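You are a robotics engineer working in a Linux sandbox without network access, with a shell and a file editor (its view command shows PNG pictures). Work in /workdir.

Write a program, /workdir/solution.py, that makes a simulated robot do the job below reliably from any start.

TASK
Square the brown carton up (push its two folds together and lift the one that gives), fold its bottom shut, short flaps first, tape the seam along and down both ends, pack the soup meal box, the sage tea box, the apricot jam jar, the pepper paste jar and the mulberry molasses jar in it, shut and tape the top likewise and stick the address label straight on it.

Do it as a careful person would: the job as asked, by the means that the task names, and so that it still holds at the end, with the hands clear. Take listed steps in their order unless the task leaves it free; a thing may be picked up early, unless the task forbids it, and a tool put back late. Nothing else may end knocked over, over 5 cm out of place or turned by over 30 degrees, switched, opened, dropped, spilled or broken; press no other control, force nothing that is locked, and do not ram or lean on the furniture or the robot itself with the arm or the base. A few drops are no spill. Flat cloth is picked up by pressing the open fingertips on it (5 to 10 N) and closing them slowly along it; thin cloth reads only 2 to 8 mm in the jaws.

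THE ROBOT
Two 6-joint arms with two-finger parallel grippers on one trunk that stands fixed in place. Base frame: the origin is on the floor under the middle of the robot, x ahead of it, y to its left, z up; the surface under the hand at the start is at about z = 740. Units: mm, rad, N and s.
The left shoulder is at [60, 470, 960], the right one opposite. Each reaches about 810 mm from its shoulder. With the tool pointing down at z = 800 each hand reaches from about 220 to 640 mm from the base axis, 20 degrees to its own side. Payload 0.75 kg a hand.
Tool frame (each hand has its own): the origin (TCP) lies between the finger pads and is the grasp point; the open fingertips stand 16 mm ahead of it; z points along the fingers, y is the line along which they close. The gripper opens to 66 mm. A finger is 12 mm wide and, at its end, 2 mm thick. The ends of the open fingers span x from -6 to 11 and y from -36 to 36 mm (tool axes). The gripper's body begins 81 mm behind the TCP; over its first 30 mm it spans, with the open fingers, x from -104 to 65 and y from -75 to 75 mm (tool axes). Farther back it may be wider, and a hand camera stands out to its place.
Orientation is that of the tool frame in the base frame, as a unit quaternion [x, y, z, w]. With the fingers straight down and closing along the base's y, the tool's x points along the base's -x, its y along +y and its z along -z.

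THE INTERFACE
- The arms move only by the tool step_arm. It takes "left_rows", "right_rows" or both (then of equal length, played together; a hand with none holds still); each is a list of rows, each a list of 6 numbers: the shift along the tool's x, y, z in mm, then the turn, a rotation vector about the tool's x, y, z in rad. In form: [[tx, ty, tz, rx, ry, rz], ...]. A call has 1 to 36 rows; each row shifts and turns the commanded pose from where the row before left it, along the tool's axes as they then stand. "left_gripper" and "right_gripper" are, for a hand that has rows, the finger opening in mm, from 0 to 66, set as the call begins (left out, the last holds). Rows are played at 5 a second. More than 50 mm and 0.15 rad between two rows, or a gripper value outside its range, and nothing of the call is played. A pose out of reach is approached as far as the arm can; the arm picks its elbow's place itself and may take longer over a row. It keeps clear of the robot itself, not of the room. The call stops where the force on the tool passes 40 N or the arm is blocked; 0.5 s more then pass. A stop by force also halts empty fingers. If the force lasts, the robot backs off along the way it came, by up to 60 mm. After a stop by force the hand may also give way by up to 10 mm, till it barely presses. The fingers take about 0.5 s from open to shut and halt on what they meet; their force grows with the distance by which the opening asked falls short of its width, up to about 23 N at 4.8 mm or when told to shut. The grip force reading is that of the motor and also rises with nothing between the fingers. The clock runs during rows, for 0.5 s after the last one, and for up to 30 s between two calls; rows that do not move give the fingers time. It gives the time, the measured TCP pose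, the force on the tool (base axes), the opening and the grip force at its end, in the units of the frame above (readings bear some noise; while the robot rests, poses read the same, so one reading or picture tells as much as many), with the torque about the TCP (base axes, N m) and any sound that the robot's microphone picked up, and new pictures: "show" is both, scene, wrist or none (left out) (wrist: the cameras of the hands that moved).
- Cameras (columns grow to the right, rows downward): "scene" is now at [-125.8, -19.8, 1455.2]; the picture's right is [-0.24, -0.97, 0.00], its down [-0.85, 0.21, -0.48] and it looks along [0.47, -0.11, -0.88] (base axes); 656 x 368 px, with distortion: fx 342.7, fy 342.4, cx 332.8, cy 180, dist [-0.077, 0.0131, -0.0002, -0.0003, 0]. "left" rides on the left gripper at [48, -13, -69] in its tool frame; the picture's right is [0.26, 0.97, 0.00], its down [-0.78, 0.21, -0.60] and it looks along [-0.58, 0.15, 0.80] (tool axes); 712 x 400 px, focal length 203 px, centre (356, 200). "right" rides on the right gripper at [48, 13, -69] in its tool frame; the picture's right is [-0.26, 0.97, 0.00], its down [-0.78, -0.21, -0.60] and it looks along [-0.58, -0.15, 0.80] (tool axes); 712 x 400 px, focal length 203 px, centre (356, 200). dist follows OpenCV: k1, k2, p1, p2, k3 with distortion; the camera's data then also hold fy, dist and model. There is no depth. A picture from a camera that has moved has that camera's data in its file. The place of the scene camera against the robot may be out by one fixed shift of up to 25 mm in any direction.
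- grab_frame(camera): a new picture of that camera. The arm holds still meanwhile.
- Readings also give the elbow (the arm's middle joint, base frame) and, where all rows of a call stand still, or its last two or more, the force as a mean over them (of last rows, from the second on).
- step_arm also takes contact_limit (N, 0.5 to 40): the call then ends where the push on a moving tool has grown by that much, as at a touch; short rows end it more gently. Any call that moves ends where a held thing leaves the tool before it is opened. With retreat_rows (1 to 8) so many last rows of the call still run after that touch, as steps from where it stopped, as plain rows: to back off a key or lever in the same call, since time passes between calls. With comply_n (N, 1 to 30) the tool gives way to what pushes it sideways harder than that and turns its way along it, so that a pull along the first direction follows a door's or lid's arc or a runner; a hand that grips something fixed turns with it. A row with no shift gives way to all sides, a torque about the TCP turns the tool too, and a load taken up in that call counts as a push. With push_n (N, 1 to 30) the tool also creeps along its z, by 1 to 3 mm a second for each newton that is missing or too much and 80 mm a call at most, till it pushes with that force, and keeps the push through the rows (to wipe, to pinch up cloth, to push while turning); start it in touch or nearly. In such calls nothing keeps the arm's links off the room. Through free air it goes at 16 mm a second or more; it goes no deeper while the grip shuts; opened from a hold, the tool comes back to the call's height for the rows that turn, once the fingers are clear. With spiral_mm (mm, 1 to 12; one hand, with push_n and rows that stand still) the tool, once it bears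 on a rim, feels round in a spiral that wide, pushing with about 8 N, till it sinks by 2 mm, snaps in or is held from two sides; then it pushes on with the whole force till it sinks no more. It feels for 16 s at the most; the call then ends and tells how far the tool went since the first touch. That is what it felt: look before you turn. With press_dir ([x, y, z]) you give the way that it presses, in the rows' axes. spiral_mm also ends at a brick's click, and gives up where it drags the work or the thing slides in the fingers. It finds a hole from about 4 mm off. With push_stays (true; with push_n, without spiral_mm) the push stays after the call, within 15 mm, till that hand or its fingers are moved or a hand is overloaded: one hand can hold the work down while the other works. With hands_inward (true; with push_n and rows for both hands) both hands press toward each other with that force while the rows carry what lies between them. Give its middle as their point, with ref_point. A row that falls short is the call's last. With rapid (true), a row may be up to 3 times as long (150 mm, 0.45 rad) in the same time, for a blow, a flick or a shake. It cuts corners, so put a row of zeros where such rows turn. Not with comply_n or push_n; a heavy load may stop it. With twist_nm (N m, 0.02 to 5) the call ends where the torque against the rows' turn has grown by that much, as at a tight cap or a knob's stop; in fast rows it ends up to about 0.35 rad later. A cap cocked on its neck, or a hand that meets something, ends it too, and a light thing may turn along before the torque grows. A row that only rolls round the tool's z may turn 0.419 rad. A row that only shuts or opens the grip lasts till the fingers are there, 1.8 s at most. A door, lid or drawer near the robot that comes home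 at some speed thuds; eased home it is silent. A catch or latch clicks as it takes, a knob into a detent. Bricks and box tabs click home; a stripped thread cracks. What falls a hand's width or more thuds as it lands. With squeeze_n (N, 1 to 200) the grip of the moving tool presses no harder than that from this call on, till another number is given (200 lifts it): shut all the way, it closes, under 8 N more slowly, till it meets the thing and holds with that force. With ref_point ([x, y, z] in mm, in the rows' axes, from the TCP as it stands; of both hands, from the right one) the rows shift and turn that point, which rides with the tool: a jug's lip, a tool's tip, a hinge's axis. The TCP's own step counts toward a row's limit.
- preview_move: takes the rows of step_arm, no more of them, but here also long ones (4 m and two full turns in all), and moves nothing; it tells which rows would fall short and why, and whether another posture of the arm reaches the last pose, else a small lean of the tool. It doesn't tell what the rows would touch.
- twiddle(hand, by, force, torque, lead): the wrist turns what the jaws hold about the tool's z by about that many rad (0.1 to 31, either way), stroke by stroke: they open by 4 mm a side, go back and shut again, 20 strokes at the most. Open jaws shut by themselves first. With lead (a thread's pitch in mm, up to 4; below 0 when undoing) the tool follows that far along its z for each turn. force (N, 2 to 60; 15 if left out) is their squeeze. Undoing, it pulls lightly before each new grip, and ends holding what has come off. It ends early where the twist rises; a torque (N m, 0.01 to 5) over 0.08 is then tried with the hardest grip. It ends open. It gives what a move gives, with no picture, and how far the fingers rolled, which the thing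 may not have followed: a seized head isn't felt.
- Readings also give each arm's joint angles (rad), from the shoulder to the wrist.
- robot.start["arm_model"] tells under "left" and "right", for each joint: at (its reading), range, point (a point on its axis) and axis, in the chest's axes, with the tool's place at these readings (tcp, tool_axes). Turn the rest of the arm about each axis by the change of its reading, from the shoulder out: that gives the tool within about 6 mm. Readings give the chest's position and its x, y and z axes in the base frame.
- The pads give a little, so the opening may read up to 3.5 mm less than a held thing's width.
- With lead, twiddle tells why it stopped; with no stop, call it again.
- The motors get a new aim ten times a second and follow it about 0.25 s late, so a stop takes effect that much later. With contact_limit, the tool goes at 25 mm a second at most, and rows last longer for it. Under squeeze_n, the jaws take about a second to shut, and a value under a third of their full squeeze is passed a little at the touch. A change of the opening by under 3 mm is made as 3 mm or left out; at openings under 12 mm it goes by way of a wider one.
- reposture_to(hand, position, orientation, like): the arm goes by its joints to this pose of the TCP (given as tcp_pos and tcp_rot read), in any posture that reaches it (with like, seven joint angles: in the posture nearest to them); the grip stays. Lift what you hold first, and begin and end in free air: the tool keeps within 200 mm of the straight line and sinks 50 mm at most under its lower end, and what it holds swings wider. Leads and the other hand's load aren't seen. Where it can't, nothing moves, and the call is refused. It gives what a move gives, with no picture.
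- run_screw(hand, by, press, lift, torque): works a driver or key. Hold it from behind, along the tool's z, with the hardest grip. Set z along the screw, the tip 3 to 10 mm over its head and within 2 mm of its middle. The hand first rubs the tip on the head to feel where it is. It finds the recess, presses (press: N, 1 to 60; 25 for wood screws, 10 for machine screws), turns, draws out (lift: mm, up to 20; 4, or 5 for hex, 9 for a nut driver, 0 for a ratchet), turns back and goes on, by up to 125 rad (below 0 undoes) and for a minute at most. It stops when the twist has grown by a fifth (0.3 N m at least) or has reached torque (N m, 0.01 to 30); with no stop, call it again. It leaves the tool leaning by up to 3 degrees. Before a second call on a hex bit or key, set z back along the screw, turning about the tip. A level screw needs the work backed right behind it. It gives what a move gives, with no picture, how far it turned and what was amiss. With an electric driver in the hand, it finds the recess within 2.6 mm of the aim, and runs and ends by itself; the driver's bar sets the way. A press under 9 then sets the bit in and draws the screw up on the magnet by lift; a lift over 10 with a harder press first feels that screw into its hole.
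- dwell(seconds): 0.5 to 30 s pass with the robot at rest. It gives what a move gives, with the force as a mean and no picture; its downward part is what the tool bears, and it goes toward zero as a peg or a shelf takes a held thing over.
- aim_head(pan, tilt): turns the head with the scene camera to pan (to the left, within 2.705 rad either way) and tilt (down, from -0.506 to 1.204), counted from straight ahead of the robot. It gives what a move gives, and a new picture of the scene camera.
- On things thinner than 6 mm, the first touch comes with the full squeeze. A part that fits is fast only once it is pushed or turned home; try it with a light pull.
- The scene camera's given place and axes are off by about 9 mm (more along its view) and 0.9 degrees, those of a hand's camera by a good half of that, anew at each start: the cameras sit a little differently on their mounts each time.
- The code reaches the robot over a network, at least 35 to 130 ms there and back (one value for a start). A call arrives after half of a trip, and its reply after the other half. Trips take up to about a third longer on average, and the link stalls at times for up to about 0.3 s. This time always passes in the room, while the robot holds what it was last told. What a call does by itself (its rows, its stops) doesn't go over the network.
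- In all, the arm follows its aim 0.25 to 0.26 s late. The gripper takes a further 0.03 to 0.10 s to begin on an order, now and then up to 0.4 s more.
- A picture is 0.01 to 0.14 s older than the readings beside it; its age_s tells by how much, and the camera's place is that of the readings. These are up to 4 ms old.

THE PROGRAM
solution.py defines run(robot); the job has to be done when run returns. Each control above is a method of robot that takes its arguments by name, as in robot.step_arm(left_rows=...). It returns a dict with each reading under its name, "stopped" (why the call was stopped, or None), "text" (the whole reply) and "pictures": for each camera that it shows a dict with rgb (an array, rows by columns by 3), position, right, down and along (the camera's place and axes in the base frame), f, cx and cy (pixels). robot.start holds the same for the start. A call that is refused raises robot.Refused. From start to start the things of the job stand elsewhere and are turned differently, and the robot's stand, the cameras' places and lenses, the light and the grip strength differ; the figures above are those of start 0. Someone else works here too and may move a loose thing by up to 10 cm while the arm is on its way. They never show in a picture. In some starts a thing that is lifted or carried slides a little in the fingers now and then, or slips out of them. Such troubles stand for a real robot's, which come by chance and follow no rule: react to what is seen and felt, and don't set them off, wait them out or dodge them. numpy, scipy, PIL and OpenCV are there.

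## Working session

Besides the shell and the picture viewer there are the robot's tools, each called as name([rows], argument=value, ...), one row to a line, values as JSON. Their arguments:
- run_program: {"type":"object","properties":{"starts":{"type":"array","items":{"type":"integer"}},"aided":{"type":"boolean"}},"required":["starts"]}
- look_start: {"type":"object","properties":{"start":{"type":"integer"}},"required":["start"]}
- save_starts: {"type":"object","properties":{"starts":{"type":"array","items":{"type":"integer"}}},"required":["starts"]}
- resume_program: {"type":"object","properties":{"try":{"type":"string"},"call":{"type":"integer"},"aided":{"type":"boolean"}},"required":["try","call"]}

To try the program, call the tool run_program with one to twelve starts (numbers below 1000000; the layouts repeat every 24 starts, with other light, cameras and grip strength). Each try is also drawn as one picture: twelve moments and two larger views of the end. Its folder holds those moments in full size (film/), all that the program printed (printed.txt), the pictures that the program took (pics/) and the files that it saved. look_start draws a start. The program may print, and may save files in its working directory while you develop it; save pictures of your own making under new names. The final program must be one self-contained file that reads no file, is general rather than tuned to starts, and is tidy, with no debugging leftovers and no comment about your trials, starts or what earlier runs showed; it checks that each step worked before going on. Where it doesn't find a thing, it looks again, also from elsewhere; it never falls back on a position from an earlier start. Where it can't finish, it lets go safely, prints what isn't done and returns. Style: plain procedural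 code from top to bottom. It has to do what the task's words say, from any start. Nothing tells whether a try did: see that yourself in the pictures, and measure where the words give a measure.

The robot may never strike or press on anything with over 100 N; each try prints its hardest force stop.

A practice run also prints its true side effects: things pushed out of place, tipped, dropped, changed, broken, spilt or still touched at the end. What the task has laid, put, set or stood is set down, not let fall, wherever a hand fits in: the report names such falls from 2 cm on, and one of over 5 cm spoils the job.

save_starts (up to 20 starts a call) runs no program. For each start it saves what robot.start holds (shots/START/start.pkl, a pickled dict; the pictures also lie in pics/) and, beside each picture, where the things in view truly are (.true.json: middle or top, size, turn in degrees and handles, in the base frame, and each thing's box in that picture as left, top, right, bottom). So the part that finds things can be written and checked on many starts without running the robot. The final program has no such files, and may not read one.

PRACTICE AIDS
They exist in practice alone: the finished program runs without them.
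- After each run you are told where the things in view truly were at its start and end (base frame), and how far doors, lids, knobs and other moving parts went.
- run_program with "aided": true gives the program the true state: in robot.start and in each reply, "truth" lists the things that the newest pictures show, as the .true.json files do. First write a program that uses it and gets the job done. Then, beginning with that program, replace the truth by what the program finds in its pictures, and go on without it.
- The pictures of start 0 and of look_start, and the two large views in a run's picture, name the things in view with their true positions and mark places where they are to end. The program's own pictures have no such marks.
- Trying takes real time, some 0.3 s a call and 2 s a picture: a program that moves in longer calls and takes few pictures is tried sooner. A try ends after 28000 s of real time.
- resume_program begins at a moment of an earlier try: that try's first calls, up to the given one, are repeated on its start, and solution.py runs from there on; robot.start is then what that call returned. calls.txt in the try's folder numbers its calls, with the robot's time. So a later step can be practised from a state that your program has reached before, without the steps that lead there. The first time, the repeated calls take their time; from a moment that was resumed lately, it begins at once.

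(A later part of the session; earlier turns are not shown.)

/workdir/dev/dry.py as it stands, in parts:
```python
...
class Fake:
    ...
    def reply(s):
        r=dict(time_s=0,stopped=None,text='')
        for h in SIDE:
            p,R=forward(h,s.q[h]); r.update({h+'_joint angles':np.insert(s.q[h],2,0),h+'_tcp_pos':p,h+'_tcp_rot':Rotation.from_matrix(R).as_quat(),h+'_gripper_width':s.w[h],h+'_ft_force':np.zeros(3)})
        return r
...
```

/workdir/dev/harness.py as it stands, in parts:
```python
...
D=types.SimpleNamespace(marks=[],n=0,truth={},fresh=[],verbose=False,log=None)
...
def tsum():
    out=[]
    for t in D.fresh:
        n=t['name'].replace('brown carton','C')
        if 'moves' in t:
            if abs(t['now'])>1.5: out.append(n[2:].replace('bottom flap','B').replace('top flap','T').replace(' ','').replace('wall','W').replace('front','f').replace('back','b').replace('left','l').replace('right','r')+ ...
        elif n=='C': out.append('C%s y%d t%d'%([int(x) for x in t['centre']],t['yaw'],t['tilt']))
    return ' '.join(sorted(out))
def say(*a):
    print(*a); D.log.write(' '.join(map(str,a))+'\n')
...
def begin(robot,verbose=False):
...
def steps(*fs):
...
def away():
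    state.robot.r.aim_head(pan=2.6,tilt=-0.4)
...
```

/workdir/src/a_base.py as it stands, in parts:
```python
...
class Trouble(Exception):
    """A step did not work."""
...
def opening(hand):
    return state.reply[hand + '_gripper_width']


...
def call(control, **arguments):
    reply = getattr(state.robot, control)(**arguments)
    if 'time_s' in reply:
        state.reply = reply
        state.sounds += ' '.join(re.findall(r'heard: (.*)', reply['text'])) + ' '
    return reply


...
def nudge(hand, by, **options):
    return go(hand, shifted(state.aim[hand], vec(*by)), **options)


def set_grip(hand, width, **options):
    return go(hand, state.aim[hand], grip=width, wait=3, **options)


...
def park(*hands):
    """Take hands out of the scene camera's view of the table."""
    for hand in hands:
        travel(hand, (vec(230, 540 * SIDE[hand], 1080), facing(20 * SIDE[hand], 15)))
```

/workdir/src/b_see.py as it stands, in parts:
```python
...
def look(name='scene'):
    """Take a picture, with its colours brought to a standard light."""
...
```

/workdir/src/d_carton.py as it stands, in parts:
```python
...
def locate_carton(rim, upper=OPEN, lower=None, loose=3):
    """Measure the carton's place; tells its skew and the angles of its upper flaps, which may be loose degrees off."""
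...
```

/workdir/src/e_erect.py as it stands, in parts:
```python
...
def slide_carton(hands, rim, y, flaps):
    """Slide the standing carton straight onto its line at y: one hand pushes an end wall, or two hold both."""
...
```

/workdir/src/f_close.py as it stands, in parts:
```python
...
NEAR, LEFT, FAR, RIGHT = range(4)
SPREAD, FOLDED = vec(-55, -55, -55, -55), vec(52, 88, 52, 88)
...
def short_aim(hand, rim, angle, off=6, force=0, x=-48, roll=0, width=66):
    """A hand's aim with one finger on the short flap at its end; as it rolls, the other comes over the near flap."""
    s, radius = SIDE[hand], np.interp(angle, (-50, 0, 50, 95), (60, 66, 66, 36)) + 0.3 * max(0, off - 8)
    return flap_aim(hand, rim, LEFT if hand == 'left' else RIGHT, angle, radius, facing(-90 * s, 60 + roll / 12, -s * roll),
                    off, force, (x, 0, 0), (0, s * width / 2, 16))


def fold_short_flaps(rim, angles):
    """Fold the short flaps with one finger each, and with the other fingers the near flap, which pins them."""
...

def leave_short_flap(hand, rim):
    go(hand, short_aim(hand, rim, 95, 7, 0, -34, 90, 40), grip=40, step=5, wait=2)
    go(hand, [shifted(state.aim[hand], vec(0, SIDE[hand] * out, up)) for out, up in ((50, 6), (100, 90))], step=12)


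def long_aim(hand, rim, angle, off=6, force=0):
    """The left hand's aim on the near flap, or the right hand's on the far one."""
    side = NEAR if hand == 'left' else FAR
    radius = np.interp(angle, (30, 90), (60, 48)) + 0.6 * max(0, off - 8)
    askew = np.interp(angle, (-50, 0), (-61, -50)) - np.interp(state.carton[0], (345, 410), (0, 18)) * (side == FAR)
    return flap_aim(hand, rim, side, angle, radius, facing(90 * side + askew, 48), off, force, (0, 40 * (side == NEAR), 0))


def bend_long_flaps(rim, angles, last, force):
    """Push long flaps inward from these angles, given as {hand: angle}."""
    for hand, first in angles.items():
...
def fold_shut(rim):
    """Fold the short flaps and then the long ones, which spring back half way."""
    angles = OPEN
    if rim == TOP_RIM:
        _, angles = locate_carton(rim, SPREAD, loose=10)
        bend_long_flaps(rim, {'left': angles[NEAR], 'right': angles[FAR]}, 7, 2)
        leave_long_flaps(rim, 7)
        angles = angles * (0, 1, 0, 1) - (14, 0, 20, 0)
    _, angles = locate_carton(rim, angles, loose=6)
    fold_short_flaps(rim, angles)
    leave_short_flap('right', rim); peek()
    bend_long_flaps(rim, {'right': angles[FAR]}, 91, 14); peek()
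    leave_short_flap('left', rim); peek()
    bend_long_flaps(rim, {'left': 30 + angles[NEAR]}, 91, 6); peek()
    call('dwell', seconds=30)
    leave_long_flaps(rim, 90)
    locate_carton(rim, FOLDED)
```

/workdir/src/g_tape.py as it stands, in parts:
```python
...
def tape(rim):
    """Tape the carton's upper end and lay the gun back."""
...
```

View /workdir/tmp/m.png

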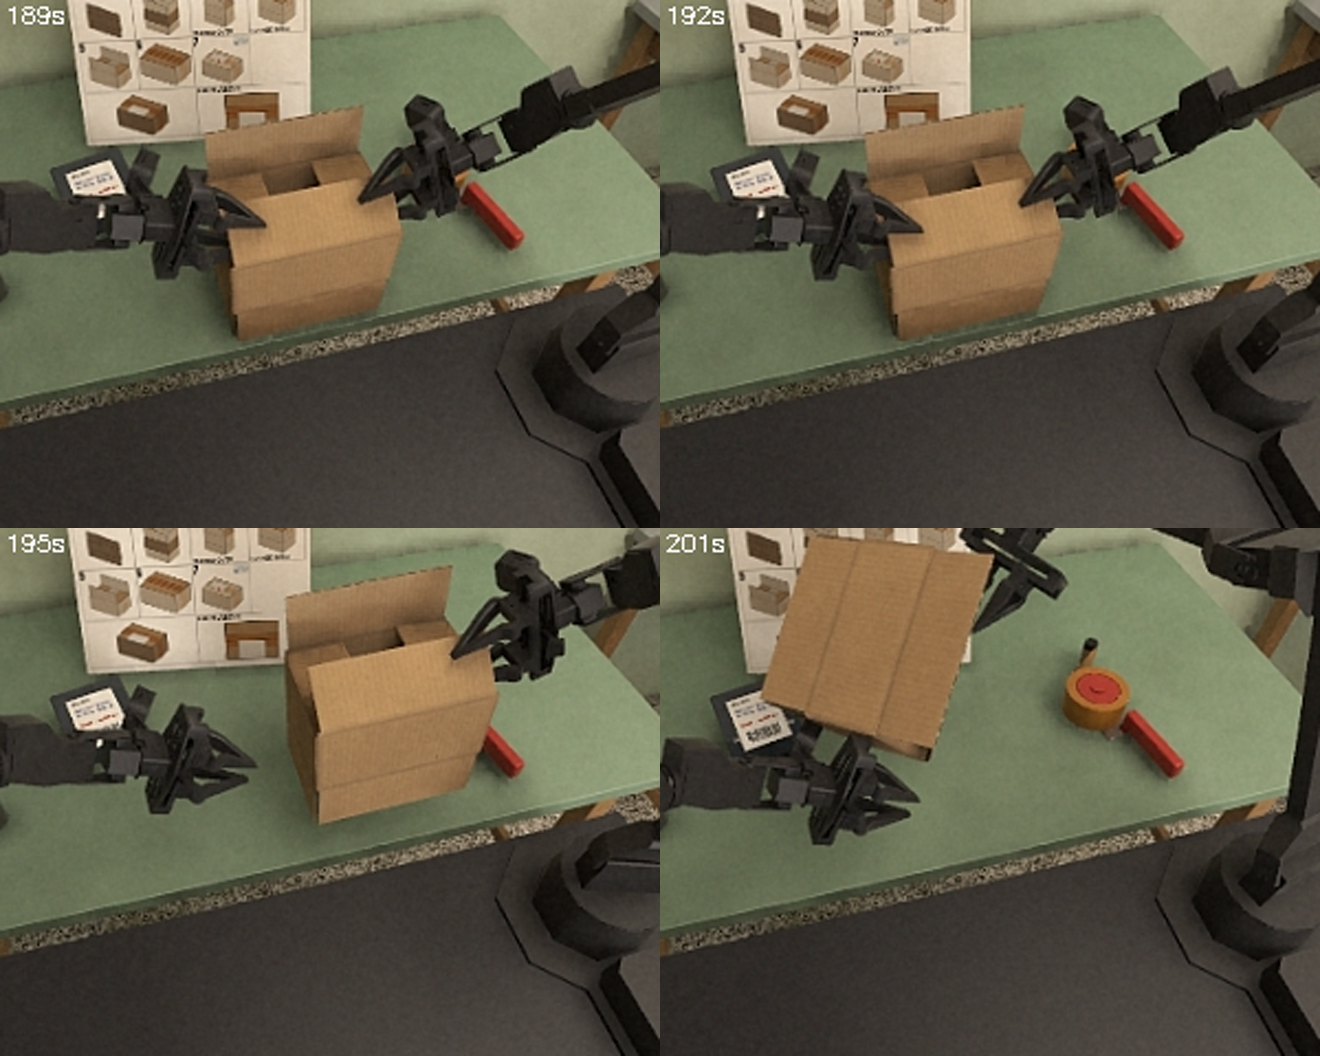

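```bash
cd /workdir && cat src/i_label.py src/h_pack.py
```

```text
# ---------------------------------------------------------------- the label

LID_LEVEL = TOP_RIM + 4
# The label as it hangs from the fingers, about the middle of its held end.
HANGING = np.array([[(xa, -38.5, za), (xb, -38.5, zb), (xb, 38.5, zb), (xa, 38.5, za)]
                    for (xa, za), (xb, zb) in itertools.pairwise(((0, 0), (35, -14), (68, -33), (100, -54)))])


def label_goal():
    """Where the label belongs: lengthwise on the far half of the top."""
    return vec(*placed(vec(29, 0, 0), *state.carton)[:2], state.carton[2] - 90)


def label_grip(place, height, askew, dip=0):
    """The left hand's pose at the near end of a label whose far end is where it would be if it lay flat at place."""
    frame = rot_z(place[2]) @ rot_y(dip)
    end = placed(vec(57 - np.sqrt(114 ** 2 - np.clip(height - LID_LEVEL, 0, 54) ** 2), 0, height), *place)
    return tip_at(end + 13 * frame[:, 0], frame @ facing(askew, 75, -90))


def take_label():
    """Pinch the end of the label that stands out from its feeder and peel it off; tells how askew it is held."""
    def way(place, askew):
        return [shifted(label_grip(place, TABLE + 76, askew), rot_z(place[2]) @ vec(-back, 0, up))
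                for back, up in ((55, 70), (25, 0), (0, 0), (3, 20), (15, 45), (50, 140))]

    def room(askew):
        if not reachable('left', way(was, askew), posture, 0.06):
            return -100
        return min(8, *(clearance(hull(pose, 36), ['label']) for pose in way(was, askew))) + 0.01 * askew

    posture = vec(1.1, 0.8, 1.6, 1.2, -1, 0.7)
    for _ in range(4):
        was = find_anywhere('label', find_label)
        askew = max(range(-10, -66, -5), key=room)
        travel('left', way(was, askew)[0], posture)
        set_grip('left', 66)
        place = find_label(look('left'))
        if place is not None and (np.abs(place - was) < (15, 15, 6)).all():
            _, before, at, *peel = way(place, askew)
            go('left', before, step=12, grip=36)
            settle('left')
            go('left', at, step=5)
            set_grip('left', 0)
            go('left', peel, step=5)
            return askew
        park('left')
    raise Trouble('the label cannot be taken')


def lay_label(askew):
    """Hold the label over its place, line it up by the right hand's camera and lower it; tells if it was in hand."""
    def model(figures):
        x, y, yaw, height, twist = figures
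        return [(view, placed(HANGING @ rot_x(twist).T + vec(-43, 0, LID_LEVEL + height), x, y, yaw), PAPER)]

    short = next((by for by in range(0, 120, 20) if reachable(
        'left', [label_grip(label_goal() + vec(8, by - 8, -3), LID_LEVEL + 6, askew, 8)], room=0.03)), 120)
    if short:
        park('left')
        slide_carton(['right'], TOP_RIM, state.carton[1] + short + 15, SHUT)
    goal = aim = label_goal()
    travel('left', label_grip(aim, LID_LEVEL + 120, askew))
    above = vec(*goal[:2], LID_LEVEL + 45)
    travel('right', looking('right', above + vec(0, -50, 190), above, vec(0, -1, 0)))
    set_grip('right', 66)
    for _ in range(4):
        go('left', label_grip(aim, LID_LEVEL + 72, askew), step=6)
        settle('left')
        view = look('right')
        seen, share = max((fit(model, (*goal + vec(0, 0, turn), 76, -0.26 * askew), (15, 15, 10, 4, 4), (18, 9, 4, 3))
                           for turn in (0, -15, 15)), key=lambda result: result[1])
        note('hanging', seen[:3] - goal, seen[3:], share)
        if share < 0.4:
            return False
        aim = aim - (seen[:3] - goal)
        if (np.abs(seen[:3] - goal) < (4, 6, 2)).all():
            break
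    go('left', [label_grip(aim, LID_LEVEL + height, askew, dip) for height, dip in ((54, 0), (40, 0), (25, 3), (15, 6), (6, 8))],
       step=3)
    return True


def press_label():
    """Dab the label down with the right hand, let the left one slip out from under it, and rub it all over."""
    def aim(along, height=0, force=0):
        pose = tip_at(placed(vec(along, 0, LID_LEVEL + height), *goal), facing(goal[2] + 180, 35))
        return pressing('right', pose, vec(0, 0, -force))

    def dab(*spots):
        go('right', [aim(along, *stage) for along in spots for stage in ((18,), (0,), (0, 8), (0, 8), (18,))][:-1], step=5)

    goal = label_goal()
    travel('right', aim(45, 60))
    set_grip('right', 44)
    dab(45, 15, -15)
    pose, away = state.aim['left'], -rot_z(goal[2])[:, 0]
    go('left', raised(pose, 6), step=3, grip=14, wait=3)
    go('left', [shifted(pose, back * away + vec(0, 0, up)) for back, up in ((12, 8), (40, 12))], step=2)
    go('left', shifted(pose, 70 * away + vec(0, 0, 80)), step=15)
    go('right', aim(-15, 18), step=6)
    dab(-33, -49)
    hold = hold_shut(TOP_RIM, 90)
    for width, end in itertools.product((22, 58), (1, -1)):
        go('right', [raised(pose_now('right'), 15), aim(-10 * end, 18)], step=10, grip=width)
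        go('right', [aim(-10 * end), aim(-10 * end, 0, 5), aim(56 * end, 0, 5)], step=5)
    go('right', raised(pose_now('right'), 70), step=10)
    lift_off(hold)
    park('right')


def stick_label():
    locate_carton(TOP_RIM, SHUT)
    for _ in range(3):
        if lay_label(take_label()):
            break
        park('right', 'left')
    else:
        raise Trouble('the label does not stay in the fingers')
    press_label()
    locate_carton(TOP_RIM, SHUT)
    view, goal = look(), label_goal()
    seen, share = fit(lambda f: [(view, placed(LABEL + vec(0, 0, LID_LEVEL - LABEL[0, 0, 2]), *f), PAPER)],
                      goal, (12, 12, 8), (10, 6, 3))
    note('label', seen - goal, share)
    if share < 0.5 or (np.abs(seen - goal) > (15, 40, 7)).any():
        raise Trouble('the label does not sit straight on the top')


# ---------------------------------------------------------------- packing

FLOOR = TABLE + 7
# Where each of the goods goes down into the carton, where it is set down, and the yaw of the hand.
STOWAGE = {'soup meal box': ((0, -45), (0, -64, FLOOR), -90), 'sage tea box': ((0, -45), (0, -64, FLOOR + 28), -90),
           'apricot jam jar': ((0, 55), (0, 80, FLOOR), 90), 'pepper paste jar': ((28, 20), (40, 23, FLOOR), 0),
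           'mulberry molasses jar': ((-29, 20), (-30, 22, FLOOR), 180)}


def stow(name, pitch):
    """Carry what the left hand holds into the carton; tells if it stayed in the fingers till it was over the carton."""
    def held(x, y, floor):
        return holding_pose(name, *placed(vec(x, y, floor), *state.carton), state.carton[2] + yaw, pitch)

    entry, (x, y, floor), yaw = STOWAGE[name]
    if not carry('left', name, held(entry[0], entry[1] + 15, TOP_RIM)):
        return False
    go('left', held(*entry, TOP_RIM + 8), step=15)
    settle('left')
    if is_holding('left', name) and not go('left', [held(*entry, floor + 18), held(x, y, floor + 16)], step=8):
        go('left', held(x, y, floor - 3), step=4, contact_limit=8); peek()
    state.load['left'] = NO_LOAD
    set_grip('left', 62)
    go('left', [raised(state.aim['left'], 40), held(entry[0], entry[1] + 15, TOP_RIM + 50)], step=15)
    return True


def is_packed(name):
    """Whether the top of one of the goods shows at its place in the carton."""
    x, y, floor = STOWAGE[name][1]
    _, rgb = plan(look(), floor + GOODS[name][2], placed(vec(x, y, 0), *state.carton)[:2], (20, 20))
    return np.any([shows(rgb, colour) for colour in ([GOLD] if name in JARS else [CREAM, WHITE, SAGE])], 0).mean() > 0.2


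def pack(name):
    """Put one of the goods into the open carton."""
    for _ in range(8):
        pitch = pick_up('left', name, [packing_pitch(name)])
        if pitch is None:
            park('left')
            make_way(name)
            continue
        stowed = stow(name, pitch)
        state.load['left'] = NO_LOAD
        park('left')
        locate_carton(TOP_RIM, SPREAD, loose=10)
        if stowed and is_packed(name):
            del state.things[name]
            return review_goods()
        find_again(name)
    raise Trouble(f'the {name} cannot be packed')
```

```bash
cd /workdir && cat src/g_tape.py; ./lg 164_start59 | grep -n "heard\|retrieve\|straighten\|^==" | cut -c1-150 | head -50
```

```text
# ---------------------------------------------------------------- taping

def gun_aim(rim, along, height, lean, across=0, give=0, force=(0, 0)):
    """The right hand's aim that has the roller at a place by the seam, pushing to the right and up with a force.

    along counts from the carton's middle to the right, and the handle leans that way. Under load the gun
    leans by up to 8 degrees more or less than the hand: that is give.
    """
    frame, (middle, axes) = rot_z(state.carton[2]), gun_seat(*state.gun)
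    turned = rot_x(-give)
    roller = turned @ (middle + axes @ ROLLER)
    tool = frame @ rot_x(lean) @ rot_y(90) @ (turned @ axes).T
    pose = tip_at(placed(vec(state.seam_ahead + across, -along, rim + height), *state.carton), tool, roller)
    if lean < 20 and inverse('right', raised(pose, 5)) is None:
        return gun_aim(rim, along, height, lean + 1, across, give, force)
    return pressing('right', pose, frame @ vec(0, -force[0], force[1]), roller)


def hold_pose(rim, angle=90, off=6, radius=30):
    """The left hand's pose with its fingertips on the near flap."""
    left = np.clip(np.linalg.norm(state.carton[:2] - shoulder('left')[:2]) - 695, 45, 75)
    return flap_aim('left', rim, NEAR, angle, radius, facing(-38, 50), off, shift=(0, left, 0), tip=(0, 20, 16))


def hold_shut(rim, angle):
    """Press the near flap down from this angle with the left hand, which also keeps the carton in place."""
    travel('left', backed(hold_pose(rim, angle, 25), 70))
    set_grip('left', 40)
    go('left', hold_pose(rim, angle, 25), step=15)
    hold = hold_pose(rim)
    go('left', [pressing('left', hold_pose(rim, a), vec(0, 0, -2)) for a in np.linspace(angle, 90, 5)]
       + [pressing('left', hold, vec(0, 0, -18))], step=5)
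    return hold


def lift_off(hold):
    go('left', [raised(hold, 10), backed(raised(hold, 25), 70)], step=15)
    park('left')


def lead_gun(rim, hold, *stages, step=6):
    """Move the gun while the left hand, at hold, presses the carton down and bears the push on its ends."""
    pushes = [stage[5][0] if len(stage) > 5 else 0 for stage in stages]
    state.sounds = ''
    move_gun([gun_aim(rim, *stage) for stage in stages],
             [pressing('left', hold, rot_z(state.carton[2]) @ vec(0, 0.7 * push, -18)) for push in pushes], step=step, turn=0.04)
    return state.sounds


def line_up(rim, hold, far, *stages):
    """Take the gun through free air, and see where it then hangs by the carton, whose far flap has this angle."""
    lead_gun(rim, hold, *stages, step=12)
    measure_gun(placed(carton_faces(rim, (90, 90, far, 90), SHUT if rim == TOP_RIM else OPEN, 0), *state.carton))


def tape_seam(rim):
    """Roll the tape up the left end, along the seam and down the right end, and cut it there."""
    _, angles = locate_carton(rim, FOLDED)
    hold = hold_shut(rim, angles[NEAR])
    locate_carton(rim, vec(90, 90, angles[FAR], 90))
    lead_gun(rim, hold, (150, 110, 30, 25), (-100, 100, 35, 25), (-150, 70, 35, 10), (-150, 0, 22), step=22)
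    for across, push in ((-3, 5.5), (-9, 7), (3, 7)):
        line_up(rim, hold, angles[FAR], (-142, -42, 11))
        if 'rip' in lead_gun(rim, hold, (-138, -42, 10, across), *[(-125, -42, 8, across, 6, (push, 0))] * 4,
                             (-125, -4, 12, across, 6, (5.5, 0)), (-138, 0, 16, across, 2)):
            break
    line_up(rim, hold, angles[FAR], (-134, 35, 22, 10), (-130, 76, 26, 22))
    lead_gun(rim, hold, (-98, 76, 26, 22), *((-98, 14 + 76 * cos(a), 26, 76 - 76 * sin(a)) for a in (52, 65, 78, 90)))
    lead_gun(rim, hold, (-98, 15, 26, -2, 5, (0, -7)))
    lead_gun(rim, hold, (0, 15, 26, -4, 6, (1.5, -7)), (104, 15, 44, -7, 6, (1.5, -7)))
    middle = hold_pose(rim, radius=90, off=9)
    go('left', [raised(hold, 12), raised(middle, 12), middle], step=8)
    hold, depth = middle, -50 if rim == BOTTOM_RIM else -46
    lead_gun(rim, hold, (104, 15, 44, -7, 6, (0, -7)))
    lead_gun(rim, hold, (108, 20, 48, -7, 2), (142, 14, 55, -7))
    for across in (-7, -13, -1):
        line_up(rim, hold, 90, (142, -13, 55))
        if 'rip' in lead_gun(rim, hold, (138, -13, 55, across), *[(125, -13, 55, across, -6, (-5.5, 0))] * 2,
                             *((125, height, 55, across, -6, (-7, 0)) for height in (-35, depth))):
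            break
        lead_gun(rim, hold, (142, depth, 55))
    for lean in (47, 42, 38, 34, 30, 26):
        if lead_gun(rim, hold, (125, depth, lean, across, -6, (-6, 0))).strip().endswith('snap'):
            break
    lead_gun(rim, hold, (150, depth, lean, across, -3), (200, 80, 25), step=15)
    lift_off(hold)


def end_view(hand, rim):
    """A picture of the end wall on a hand's side."""
    s = SIDE[hand]
    target = placed(vec(0, 113 * s, rim - 30), *state.carton)
    poses = [looking(hand, target + vec(x, y * s, z), target, vec(0, -s, 1))
             for z in (110, 150, 200) for y in (150, 120) for x in (-30, -70)]
    travel(hand, next((pose for pose in poses if reachable(hand, [pose]) and clearance(hull(pose)) > 15), poses[-1]))
    set_grip(hand, 66)
    view = look(hand)
    park(hand)
    return view


def is_taped(rim):
    """Whether the cameras see tape all along the seam and down both ends."""
    def covers(view, start, end):
        line = np.linspace(start, end, int(np.linalg.norm(vec(*start) - end) / 5) + 1)
        spots = placed(np.array([line + vec(x, 0, 0) for x in (-10, 0, 10)]), *state.carton)
        taped = shows(colours(view, project(view, spots)), TAPE).any(0)
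        note('      taped', ''.join('.#'[int(t)] for t in taped))
        return np.convolve(taped, np.ones(3), 'valid').all()

    locate_carton(rim, SHUT)
    return covers(look(), (0, -110, rim + 4), (0, 110, rim + 4)) and all(
        covers(end_view(hand, rim), (0, 114 * s, rim - 3), (0, 114 * s, rim - 58)) for hand, s in SIDE.items())


def straighten_carton(rim):
    """Bring the folded carton back to its place if it has been knocked."""
    locate_carton(rim, FOLDED)
    for _ in range(2):
        if (np.abs(state.carton - (state.carton_line, -188, 0)) > (22, 30, 7)).any():
            slide_carton(SIDE, rim, -188, FOLDED)


def tape(rim):
    """Tape the carton's upper end and lay the gun back."""
    taped = False
    for _ in range(6):
        try:
            straighten_carton(rim)
            take_gun()
            if not taped:
                tape_seam(rim)
            put_gun_back()
            if is_taped(rim):
                return straighten_carton(rim)
            taped = False
        except Dropped:
            retrieve_gun(rim)
            taped = is_taped(rim)
    raise Trouble('the tape does not stick')
2:== get_ready: call 3 => C[320, -176, 742] y-88 t0
18:== calibrate: call 48 => C[320, -176, 742] y-88 t0
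19:== survey: call 49
48:== clear_goods: call 97
73:== square_up: call 138
79:== stand_bottom_up: call 150 => C[271, -194, 866] y-90 t90 bB-2
100:== fold_shut: call 188 => C[275, -194, 866] y-90 t90 bB52 fB52 rB88
122:#214 move_gun l[279 -162 934] F[-1 8 20] w40 r[347 -88 1142] F[7 10 2] w22 heard: rip, rip lag [-3 3 -2] [5 -14 55]
128:#220 move_gun l[279 -162 935] F[0 0 22] w40 r[347 -366 1136] F[2 3 9] w23 heard: snap
200:#297 move_gun l[282 -137 935] F[-2 5 20] w40 r[352 -141 1155] F[-4 -1 -4] w23 heard: rip lag [-5 7 10] [6 -15 53]
201:#298 move_gun l[281 -136 934] F[-1 -1 22] w40 r[360 -345 1143] F[1 2 8] w23 heard: rip, rip, rip, rip, rip, rip
202:#299 move_gun l[281 -136 934] F[0 -2 22] w40 r[366 -412 1125] F[2 2 9] w23 heard: rip, rip lag [1 13 12] [3 -15 53]
206:#303 move_gun l[341 -134 936] F[-2 5 23] w40 r[376 -486 1062] F[0 -1 -2] w22 heard: rip lag [-1 0 -4] [7 -11 54]
209:#306 move_gun l[332 -142 935] F[0 3 17] w40 r[362 -474 1030] F[1 -8 0] w23 heard: rip, rip lag [1 -12 -5] [7 -13 51]
211:#308 move_gun l[332 -143 935] F[1 -2 19] w40 r[360 -431 1068] F[0 -7 -6] w23 heard: snap lag [2 -11 -4] [6 -14 51]
230:== tape: call 333 => C[281, -164, 866] y-85 t90 bB90 fB90 rB90
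241:== turn_over: call 351
247:== stand_top_up: call 363 => C[427, -19, 792] y-90 t90
258:== spread_flaps: call 385
271:== pack: call 405
283:== pack: call 424
295:== pack: call 443
307:== pack: call 462
320:== pack: call 483
326:== slide_carton: call 490 => C[421, -180, 792] y-93 t90 bT-48 rT-52
353:== fold_shut: call 538 => C[419, -182, 792] y-94 t90 bT50 fT49 rT88
375:#563 move_gun l[271 -142 860] F[-1 6 20] w40 r[344 -78 1069] F[5 9 0] w22 heard: rip, snap, rip, rip lag [-1 -1 -3] [4 -20 52]
379:#567 move_gun l[272 -142 860] F[-1 4 20] w40 r[346 -160 1084] F[5 4 2] w22 heard: rip lag [1 -2 7] [4 -20 52]
381:#569 move_gun l[273 -142 860] F[1 -6 24] w40 r[324 -364 1064] F[2 3 8] w23 heard: rip, rip, rip, rip, rip, rip
382:#570 move_gun l[273 -142 861] F[-1 -5 23] w40 r[323 -421 1048] F[2 3 10] w23 heard: rip lag [4 11 13] [3 -21 54]
389:#577 move_gun l[324 -155 862] F[2 -4 17] w40 r[319 -482 955] F[0 -10 -1] w23 heard: rip, rip, snap, rip lag [3 -12 -2] [5 -19 51]
391:#579 move_gun l[323 -154 861] F[0 -3 17] w40 r[321 -441 991] F[-1 -7 -7] w23 heard: snap lag [1 -11 -2] [3 -19 51]
412:== tape: call 604 => C[420, -178, 792] y-93 t90 bT90 rT90
455:== stick_label: call 657
```

```bash
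cd /workdir && python3 - <<'E'
s=open('src/f_close.py').read()
a=s.index('def leave_short_flap'); b=s.index('def long_aim')
s=s[:a]+'''def leave_short_flap(hand, rim):
    """Draw a hand out from among the flaps; tells if it came free at once, without dragging the carton along."""
    for width in (40, 54):
        go(hand, short_aim(hand, rim, 95, 7, 0, -34, 90, width), grip=width, step=5, wait=2)
    for tries, out in enumerate((60, 35, 35)):
        nudge(hand, (0, SIDE[hand] * out, 3), step=12)
        set_grip(hand, 0)
        if opening(hand) < 2:
            nudge(hand, (0, SIDE[hand] * (15 if tries else 40), 85), step=15)
            return tries == 0
        set_grip(hand, 66)
    raise Trouble('the carton clings to the fingers')


'''+s[b:]
a=s.index('    _, angles = locate_carton(rim, angles, loose=6)'); b=s.index("    bend_long_flaps(rim, {'right': angles[FAR]}, 91, 14)")
s=s[:a]+'''    for _ in range(3):
        _, angles = locate_carton(rim, angles, loose=6)
        fold_short_flaps(rim, angles)
        if leave_short_flap('right', rim):
            break
        leave_short_flap('left', rim)
        park('left', 'right')
        angles = vec(25, 40, angles[FAR], 40)
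        straighten_carton(rim, angles)
    else:
        raise Trouble('the short flaps do not stay down')
'''+s[b:]
open('src/f_close.py','w').write(s)
s=open('src/g_tape.py').read()
a=s.index('def straighten_carton'); b=s.index('def tape(rim)')
s=s[:a]+s[b:]
s=s.replace('straighten_carton(rim)','straighten_carton(rim, FOLDED)')
open('src/g_tape.py','w').write(s)
s=open('src/e_erect.py').read()
s=s.rstrip('\n')+'''


def straighten_carton(rim, flaps):
    """Bring the standing carton back to its place if it has been knocked."""
    locate_carton(rim, flaps)
    for _ in range(2):
        if (np.abs(state.carton - (state.carton_line, -188, 0)) > (22, 30, 7)).any():
            slide_carton(SIDE, rim, -188, flaps)
'''
open('src/e_erect.py','w').write(s)
E
python3 dev/lint.py
cat > solution.py <<'E'
import sys; sys.path.insert(0,'/workdir/dev')
from harness import *
import main
def run(robot):
    begin(robot)
    real=main.leave_short_flap; k=[0]
    def fake(hand,rim):
        r=real(hand,rim); k[0]+=1; look(); say('left',hand,r,tsum())
        return r and k[0]>1
    main.leave_short_flap=fake
    steps((fold_shut,TOP_RIM if state.reply['time_s']>600 else BOTTOM_RIM)); say(*D.marks); say(tsum()); away()
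E
grep == runs/164_start57/log.txt
```

```text
unused []
state never set set() | long lines 4 | size 96510 lines 2080
== get_ready: call 3
== calibrate: call 49
== survey: call 50
== clear_goods: call 118
== square_up: call 159
== stand_bottom_up: call 171
== fold_shut: call 210
== tape: call 276
== turn_over: call 294
== stand_top_up: call 306
== spread_flaps: call 328
== pack: call 347
== pack: call 366
== pack: call 385
== pack: call 405
== pack: call 425
== slide_carton: call 432
== fold_shut: call 479
== tape: call 545
== stick_label: call 593
```

resume_program(try="164_start57", call=171, aided=true)

```text
start 57: the program ran to its end; ended at 449 s after 78 calls; force stops 0; side effects: none; picture: runs/166_start57/film.png
truly, at the start (base frame, mm): brown carton middle [445.0, -75.0, 742.0], turned -90.0 degrees; soup meal box middle [422.0, 96.0, 754.0], turned 0.0 degrees; brown carton inside top [400.0, -75.0, 818.0], turned -90.0 degrees; sage tea box middle [455.0, 210.0, 753.0], turned -90.0 degrees; apricot jam jar middle [349.0, 120.0, 770.0], turned 83.0 degrees; pepper paste jar middle [490.0, 285.0, 770.0], turned 82.0 degrees; mulberry molasses jar middle [343.0, 239.0, 770.0], turned -113.0 degrees; address label middle [570.0, 135.0, 815.0], turned -90.0 degrees; brown carton left bottom flap middle [360.0, -40.0, 748.0], turned to 0.0 degrees (shut 90.0, open 0.0); brown carton front bottom flap middle [356.0, -75.0, 742.0], turned to 0.0 degrees (shut 90.0, open 0.0); brown carton left wall middle [445.0, -40.0, 748.0], turned to 2.0 degrees (shut 90.0, open 0.0); label feeder middle [596.0, 135.0, 777.0], turned -90.0 degrees; brown carton back bottom flap middle [356.0, -225.0, 751.0], turned to 0.0 degrees (shut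 90.0, open 0.0); brown carton back wall middle [445.0, -225.0, 751.0], turned to 178.0 degrees (shut 90.0, open 0.0); brown carton left top flap middle [530.0, -40.0, 748.0], turned to 0.0 degrees (shut 90.0, open 0.0); brown carton front top flap middle [534.0, -75.0, 742.0], turned to 0.0 degrees (shut 90.0, open 0.0)
truly, at the end (base frame, mm): brown carton middle [337.0, -161.0, 866.0], turned -95.0 degrees; soup meal box middle [483.0, 484.0, 754.0], turned 60.0 degrees; sage tea box middle [359.0, 483.0, 753.0], turned 179.0 degrees; apricot jam jar middle [579.0, 483.0, 770.0], turned 22.0 degrees; pepper paste jar middle [490.0, 285.0, 770.0], turned 82.0 degrees; mulberry molasses jar middle [343.0, 239.0, 770.0], turned -113.0 degrees; address label middle [570.0, 135.0, 815.0], turned -90.0 degrees; brown carton right wall middle [404.0, -282.0, 866.0], turned to 87.6 degrees (shut 90.0, open 0.0); brown carton right bottom flap middle [408.0, -245.0, 919.0], turned to 81.6 degrees (shut 90.0, open 0.0); red tape gun middle [464.0, -456.0, 769.0], turned 10.0 degrees; brown carton front bottom flap middle [358.0, -163.0, 949.0], turned to 33.1 degrees (shut 90.0, open 0.0); brown carton right top flap middle [403.0, -282.0, 782.0], turned to -0.0 degrees (shut 90.0, open 0.0)
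truly, parts that move: brown carton left bottom flap turns from 90 (shut) to 0 (open) degrees: 0 at the start, 0 to 109.6 on the way, 88.2 at the end; brown carton front bottom flap turns from 90 (shut) to 0 (open) degrees: 0 at the start, 0 to 64.1 on the way, 33.1 at the end; brown carton left wall turns from 90 (shut) to 0 (open) degrees: 2 at the start, 2 to 135 on the way, 87.6 at the end; brown carton back bottom flap turns from 90 (shut) to 0 (open) degrees: 0 at the start, -26.7 to 0 on the way, -13 at the end; brown carton back wall turns from 90 (shut) to 0 (open) degrees: 178 at the start, 45 to 178 on the way, 92.4 at the end; brown carton left top flap turns from 90 (shut) to 0 (open) degrees: 0 at the start, 0 to 0 on the way, -0 at the end; brown carton front top flap turns from 90 (shut) to 0 (open) degrees: 0 at the start, -3.2 to 8.5 on the way, 1.2 at the end; brown carton back top flap turns from 90 (shut) to 0 (open) degrees: 0 at the start, -3.8 to 1.5 on the way, 0.2 at the end
#183 fold_short_flaps.both l[ 312 -126  935] F[0 2 2] w25 r[ 316 -291  937] F[-1 -1  2] w26 STOP stopped in row 4 (left hand): the held thing left the tool; the comman
left right True C[273, -209, 866] y-89 t90 bB-2 bW91 fB61 lB89 lW88 rB87
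left left False C[287, -155, 866] y-94 t90 bB-2 bW92 fB33 lB88 lW87 rB81
left right True C[341, -158, 866] y-95 t90 bB-2 bW92 fB32 lB88 lW87 rB81
left left True C[337, -158, 866] y-95 t90 bB-12 bT-2 bW92 fB42 fT2 lB88 lW87 rB83
fold_shut 247
C[337, -161, 866] y-95 t90 fB33 rB81
```

resume_program(try="164_start57", call=432, aided=true)

```text
start 57: the program ran to its end; ended at 982 s after 84 calls; force stops 1, the hardest at 48 N; side effects: none; picture: runs/167_start57/film.png
truly, at the start (base frame, mm): brown carton middle [445.0, -75.0, 742.0], turned -90.0 degrees; soup meal box middle [422.0, 96.0, 754.0], turned 0.0 degrees; brown carton inside top [400.0, -75.0, 818.0], turned -90.0 degrees; sage tea box middle [455.0, 210.0, 753.0], turned -90.0 degrees; apricot jam jar middle [349.0, 120.0, 770.0], turned 83.0 degrees; pepper paste jar middle [490.0, 285.0, 770.0], turned 82.0 degrees; mulberry molasses jar middle [343.0, 239.0, 770.0], turned -113.0 degrees; address label middle [570.0, 135.0, 815.0], turned -90.0 degrees; brown carton left bottom flap middle [360.0, -40.0, 748.0], turned to 0.0 degrees (shut 90.0, open 0.0); brown carton front bottom flap middle [356.0, -75.0, 742.0], turned to 0.0 degrees (shut 90.0, open 0.0); brown carton left wall middle [445.0, -40.0, 748.0], turned to 2.0 degrees (shut 90.0, open 0.0); label feeder middle [596.0, 135.0, 777.0], turned -90.0 degrees; brown carton back bottom flap middle [356.0, -225.0, 751.0], turned to 0.0 degrees (shut 90.0, open 0.0); brown carton back wall middle [445.0, -225.0, 751.0], turned to 178.0 degrees (shut 90.0, open 0.0); brown carton left top flap middle [530.0, -40.0, 748.0], turned to 0.0 degrees (shut 90.0, open 0.0); brown carton front top flap middle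 [534.0, -75.0, 742.0], turned to 0.0 degrees (shut 90.0, open 0.0)
truly, at the end (base frame, mm): brown carton middle [410.0, -169.0, 792.0], turned -92.0 degrees; soup meal box middle [331.0, -234.0, 761.0], turned -2.0 degrees; sage tea box middle [332.0, -237.0, 788.0], turned -180.0 degrees; apricot jam jar middle [336.0, -84.0, 778.0], turned 112.0 degrees; pepper paste jar middle [379.0, -153.0, 776.0], turned 111.0 degrees; address label middle [570.0, 135.0, 815.0], turned -90.0 degrees; brown carton right top flap middle [330.0, -241.0, 841.0], turned to 86.8 degrees (shut 90.0, open 0.0); brown carton right wall middle [329.0, -279.0, 792.0], turned to 88.9 degrees (shut 90.0, open 0.0); red tape gun middle [477.0, -458.0, 769.0], turned 10.0 degrees
truly, parts that move: brown carton left bottom flap turns from 90 (shut) to 0 (open) degrees: 0 at the start, 0 to 109.8 on the way, 89.7 at the end; brown carton front bottom flap turns from 90 (shut) to 0 (open) degrees: 0 at the start, 0 to 90.3 on the way, 90 at the end; brown carton left wall turns from 90 (shut) to 0 (open) degrees: 2 at the start, 2 to 89.4 on the way, 88.9 at the end; brown carton back bottom flap turns from 90 (shut) to 0 (open) degrees: 0 at the start, -2.4 to 90.3 on the way, 90 at the end; brown carton back wall turns from 90 (shut) to 0 (open) degrees: 178 at the start, 90.6 to 178 on the way, 91.1 at the end; brown carton left top flap turns from 90 (shut) to 0 (open) degrees: 0 at the start, -105.2 to 109.5 on the way, 87.6 at the end; brown carton front top flap turns from 90 (shut) to 0 (open) degrees: 0 at the start, -102.4 to 90.3 on the way, 47.7 at the end; brown carton right bottom flap turns from 90 (shut) to 0 (open) degrees: -0 at the start, -0 to 103.6 on the way,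 89.7 at the end
left right True C[420, -182, 792] y-92 t90 bB90 bT60 bW91 fT-15 lB89 lT88 lW88 rT88
left left True C[421, -182, 792] y-95 t90 bB90 bT15 bW91 fT-15 lB89 lT75 lW88 rT83
left right True C[420, -179, 792] y-94 t90 bB90 bT61 bW91 fT-15 lB89 lT88 lW88 rT88
left left True C[420, -179, 792] y-94 t90 bB90 bT22 bW91 fB90 fT90 lT90 lW88 rT90
fold_shut 515
C[410, -169, 792] y-92 t90 bT36 rT86
```

```bash
cd /workdir && W=170 ./lg 166; W=170 ./lg 167 | tail -42
```

```text
#172 look C[273, -209, 866] y-90 t90 bB-2
 share 0.81
 carton [352. -209. 0.] skew 0 [-0. -1. -4. -2.] cerr [1.9 1.3 0.3]
#177 both l[267 -120 919] F[3 -8 3] w66 r[268 -297 923] F[1 2 6] w66 lag [-2 -4 8] [0 3 3] => C[271, -209, 866] y-90 t90 bB-2 fT3 lB109 rB104
#179 both l[312 -127 946] F[-4 6 6] w49 r[312 -289 946] F[-4 1 5] w49 lag [1 -2 13] [2 1 5] => C[269, -208, 866] y-90 t90 bB-2 fB44 fT3 lB89 rB89
#181 both l[311 -127 939] F[0 -3 8] w35 r[314 -290 940] F[-4 3 8] w36 lag [-3 -5 13] [0 3 6] => C[273, -208, 866] y-90 t90 bB-2 fB52 lB89 rB89
#183 both l[312 -126 935] F[0 2 2] w25 r[316 -291 937] F[-1 -1 2] w26 STOP 4 (left hand): the held thing left the tool; the comman
#184 both l[313 -125 933] F[0 -5 9] w24 r[316 -291 935] F[2 2 12] w25 lag [-4 -5 11] [0 4 5] lag [-4 -5 11] [0 4 5] => C[272, -209, 866] y-89 t90 bB-2 fB62 lB89 rB89
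#186 leave_short_flap r[318 -290 943] F[-1 1 -4] w40 lag [0 1 1]
#187 leave_short_flap r[319 -288 950] F[0 0 -3] w54 lag [0 1 2]
#188 nudge r[318 -349 951] F[-5 2 0] w54 lag [0 0 0]
#190 nudge r[317 -388 1036] F[0 0 -5] w0 lag [-1 1 -1] => C[273, -209, 866] y-89 t90 bB-2 fB61 lB89 rB87
left right True C[273, -209, 866] y-89 t90 bB-2 fB61 lB89 rB87
#192 leave_short_flap l[315 -127 943] F[1 0 -2] w40 lag [-2 -1 1]
#193 leave_short_flap l[316 -129 951] F[-2 2 -3] w54 lag [-2 0 2]
#194 nudge l[317 -69 948] F[5 -7 -2] w54 lag [-1 0 -3]
#197 nudge l[318 -32 953] F[4 -7 -2] w66 lag [1 2 -1]
#199 nudge l[317 -19 1038] F[-1 -1 -4] w0 lag [-1 0 -2] => C[287, -155, 866] y-94 t90 bB-2 fB33 lB88 rB81
left left False C[287, -155, 866] y-94 t90 bB-2 fB33 lB88 rB81
 share 0.93
 carton [363. -161. -4.] skew -2 [28. 40. -5. 40.] cerr [-0.1 -0.1 0.2] => C[287, -155, 866] y-94 t90 bB-2 fB33 rB81
 share 0.95
 carton [363. -161. -4.] skew -2 [31. 40. -5. 40.] cerr [-0.1 -0.2 0.3]
#209 both l[287 -63 912] F[1 0 3] w66 r[272 -243 924] F[0 2 8] w66 lag [0 -1 0] [-1 5 5] => C[327, -156, 867] y-95 t90 bB-2 fB32 fT-2 lB88 rB81
#211 both l[327 -80 947] F[-2 3 8] w49 r[316 -238 948] F[-4 -1 8] w49 lag [-1 -5 13] [1 3 8] => C[334, -156, 866] y-95 t90 bB-2 fB32 fT-1 lB88 rB81
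#213 both l[330 -77 941] F[-4 2 8] w35 r[320 -241 941] F[-6 -2 10] w34 lag [-1 -5 14] [0 3 7] => C[337, -156, 866] y-95 t90 bB-2 fB32 fT-3 lB88 rB81
#215 both l[331 -76 936] F[0 -4 8] w24 r[321 -243 936] F[-7 -1 11] w25 lag [-3 -5 14] [0 3 7] => C[339, -157, 866] y-95 t90 bB-2 fB32 fT-2 lB88 rB81
#217 leave_short_flap r[324 -241 944] F[0 -2 -4] w40 lag [1 1 2]
#218 leave_short_flap r[324 -239 951] F[-1 -1 0] w54 lag [1 0 2]
#219 nudge r[322 -299 952] F[4 1 -2] w54 lag [-1 0 1]
#221 nudge r[324 -340 1036] F[-1 1 -3] w0 lag [0 -1 0] => C[341, -158, 866] y-95 t90 bB-2 fB32 lB88 rB81
left right True C[341, -158, 866] y-95 t90 bB-2 fB32 lB88 rB81
#225 bend_long_flaps r[459 -178 987] F[10 3 -1] w0 lag [1 -1 0]
#226 bend_long_flaps r[403 -173 939] F[4 3 24] w0 lag [10 9 27] => C[339, -157, 866] y-95 t90 bB-10 fB40 lB88 rB83
#228 leave_short_flap l[331 -77 940] F[0 0 -3] w40 lag [-4 -1 -2]
#229 leave_short_flap l[330 -80 944] F[-1 1 -4] w54 lag [-4 -1 -4]
#230 nudge l[335 -19 952] F[6 -6 -2] w54 lag [1 0 0]
#232 nudge l[333 20 1037] F[1 0 -4] w0 lag [-1 0 0] => C[337, -158, 866] y-95 t90 bB-12 bT-2 fB42 fT2 lB88 rB83
left left True C[337, -158, 866] y-95 t90 bB-12 bT-2 fB42 fT2 lB88 rB83 => C[337, -158, 866] y-95 t90 bB-12 bT-2 fB42 fT2 lB88 rB83
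#238 bend_long_flaps l[325 -109 960] F[2 -1 3] w0 lag [0 1 -1]
#239 bend_long_flaps l[334 -107 938] F[-1 5 14] w0 lag [6 -1 22] => C[328, -159, 866] y-95 t90 bB-23 bT-3 fB51 fT6 lB88 rB85
#241 fold_shut
#242 leave_long_flaps l[300 -109 999] F[1 -1 -4] w0 r[425 -175 998] F[-8 -2 -2] w0 lag [0 -1 0] [-1 0 -1]
#243 leave_long_flaps l[301 -108 1051] F[1 0 -4] w0 r[426 -175 1050] F[-1 0 -3] w0 lag [0 0 2] [-1 0 1]
#243 REFUSED ['fold_shut', 'leave_long_flaps', 'park', 'travel', 'swing'] it found no way there; nothing moved
#244 swing l[448 329 1113] F[5 -4 2] w0
#245 swing l[229 540 1081] F[3 0 2] w0
 share 0.72
 carton [415. -168. -5.] skew -1 [50. 88. 54. 88.] cerr ?
== fold_shut: call 247
fold_shut 247
C[337, -161, 866] y-95 t90 fB33 rB81
#453 both l[309 -99 865] F[-4 4 8] w36 r[304 -263 866] F[-7 -2 13] w35 lag [1 -6 14] [-1 2 6] => C[420, -182, 792] y-92 t90 bB90 bT51 fT-15 lB89 lT88 rT88
#455 both l[310 -97 860] F[-1 0 8] w25 r[305 -264 861] F[-8 -1 15] w25 lag [0 -6 13] [-1 3 7] => C[420, -182, 792] y-92 t90 bB90 bT61 fT-15 lB89 lT88 rT89
#457 leave_short_flap r[306 -261 868] F[-2 -1 -2] w40 lag [-2 2 2]
#458 leave_short_flap r[307 -259 874] F[-1 0 -1] w54 lag [-2 1 2]
#459 nudge r[308 -321 876] F[0 1 -3] w54 lag [0 0 1]
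#461 nudge r[308 -361 961] F[-1 0 -4] w0 lag [0 -1 1] => C[420, -182, 792] y-92 t90 bB90 bT60 fT-15 lB89 lT88 rT88
left right True C[420, -182, 792] y-92 t90 bB90 bT60 fT-15 lB89 lT88 rT88
#463 leave_short_flap l[308 -100 871] F[0 2 -2] w40 lag [-3 -2 5]
#464 leave_short_flap l[307 -103 877] F[-2 3 -2] w53 lag [-4 -2 4]
#465 nudge l[303 -44 878] F[3 -7 -3] w54 lag [-8 -4 2]
#467 nudge l[310 -2 961] F[4 -5 -3] w0 lag [-1 -1 0] => C[421, -182, 792] y-95 t90 bB90 bT15 fT-15 lB89 lT75 rT83
left left True C[421, -182, 792] y-95 t90 bB90 bT15 fT-15 lB89 lT75 rT83
 share 0.97
 carton [345. -176. -4.] skew 1 [22. 40. -21. 40.] cerr [0.5 0.2 0.9] => C[421, -182, 792] y-95 t90 bT15 rT83
 share 0.97
 carton [346. -176. -4.] skew 1 [21. 40. -21. 40.] cerr [0.6 0.3 0.9]
#477 both l[267 -81 844] F[0 -5 5] w66 r[256 -258 848] F[2 2 5] w66 lag [-3 -5 9] [0 3 3] => C[421, -182, 792] y-95 t90 bB90 bT15 fB90 lB89 lT109 rT104
#479 both l[315 -91 871] F[-2 3 8] w49 r[304 -254 873] F[0 1 9] w49 lag [5 -2 13] [6 0 7] => C[420, -179, 792] y-94 t90 bB90 bT45 fT-15 lB89 lT89 rT89
#481 both l[315 -91 865] F[-2 4 9] w36 r[302 -256 865] F[-6 -2 11] w35 lag [0 -5 14] [0 2 6] => C[420, -179, 792] y-94 t90 bB90 bT53 fT-15 lB89 lT89 rT89
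#483 both l[315 -90 861] F[-3 3 8] w26 r[303 -257 861] F[-7 1 13] w25 lag [-1 -6 14] [-1 3 6] => C[420, -179, 792] y-94 t90 bB90 bT62 fT-15 lB89 lT89 rT89
#485 leave_short_flap r[304 -254 868] F[-3 -1 0] w40 lag [-2 2 2]
#486 leave_short_flap r[305 -251 874] F[-2 -1 0] w53 lag [-1 2 2]
#487 nudge r[306 -313 875] F[-1 1 -4] w54 lag [0 0 0]
#489 nudge r[305 -352 961] F[-1 2 -4] w0 lag [-1 1 1] => C[420, -179, 792] y-94 t90 bB90 bT61 fT-15 lB89 lT88 rT88
left right True C[420, -179, 792] y-94 t90 bB90 bT61 fT-15 lB89 lT88 rT88
#494 bend_long_flaps r[458 -193 905] F[9 2 -2] w0 lag [1 0 0]
#495 bend_long_flaps r[380 -186 861] F[1 1 24] w0 lag [5 10 21] => C[420, -179, 792] y-94 t90 bT61 fB90 fT90 lB89 lT90 rT90
#497 leave_short_flap l[314 -93 869] F[1 0 -2] w40 lag [-3 -2 3]
#498 leave_short_flap l[313 -96 875] F[-3 3 -2] w54 lag [-5 -2 2]
#499 nudge l[318 -33 875] F[5 -5 -4] w54 lag [1 1 0]
#501 nudge l[317 7 961] F[5 -6 -3] w0 lag [0 1 1] => C[420, -179, 792] y-94 t90 bB90 bT22 fB90 fT90 lT90 rT90
left left True C[420, -179, 792] y-94 t90 bB90 bT22 fB90 fT90 lT90 rT90 => C[420, -179, 792] y-94 t90 bB90 bT22 fB90 fT90 lT90 rT90
#507 bend_long_flaps l[319 -125 916] F[5 -5 11] w0 lag [16 -1 23]
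#508 bend_long_flaps l[338 -116 860] F[7 -2 10] w0 lag [27 2 20] => C[412, -170, 792] y-93 t90 bT88 fB90 fT90 lB89 lT90 rT90
#510 fold_shut
#511 leave_long_flaps l[280 -122 922] F[2 -8 -3] w0 r[409 -190 923] F[-3 0 -2] w0 lag [-4 0 -1] [-1 -1 0]
#512 leave_long_flaps l[278 -124 972] F[-1 0 -3] w0 r[410 -191 973] F[0 0 -4] w0 lag [-5 -2 -1] [0 -1 0]
 share 0.95
 carton [336. -167. -1.] skew 1 [50. 88. 50. 88.] cerr [2.6 -1.4 0.8]
== fold_shut: call 515
fold_shut 515
C[410, -169, 792] y-92 t90 bT36 rT86
```

```bash
cd /workdir && python3 - <<'E'
s=open('src/f_close.py').read()
a=s.index('    for _ in range(3):\n        _, angles = locate_carton(rim, angles, loose=6)'); b=s.index("    call('dwell', seconds=30)")
s=s[:a]+'''    _, angles = locate_carton(rim, angles, loose=6)
    fold_short_flaps(rim, angles)
    if leave_short_flap('right', rim):
        bend_long_flaps(rim, {'right': angles[FAR]}, 91, 14); peek()
        leave_short_flap('left', rim); peek()
        bend_long_flaps(rim, {'left': 30 + angles[NEAR]}, 91, 6); peek()
    else:  # the left hand has lost its hold on the carton
        leave_short_flap('left', rim)
        park('left', 'right')
        angles = vec(30 + angles[NEAR], 85, angles[FAR], 85)
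        straighten_carton(rim, angles)
        _, angles = locate_carton(rim, angles, loose=6)
        bend_long_flaps(rim, {'left': angles[NEAR], 'right': angles[FAR]}, 91, 8); peek()
'''+s[b:]
open('src/f_close.py','w').write(s)
E
python3 dev/lint.py
```

```text
unused []
state never set set() | long lines 4 | size 96613 lines 2079
```

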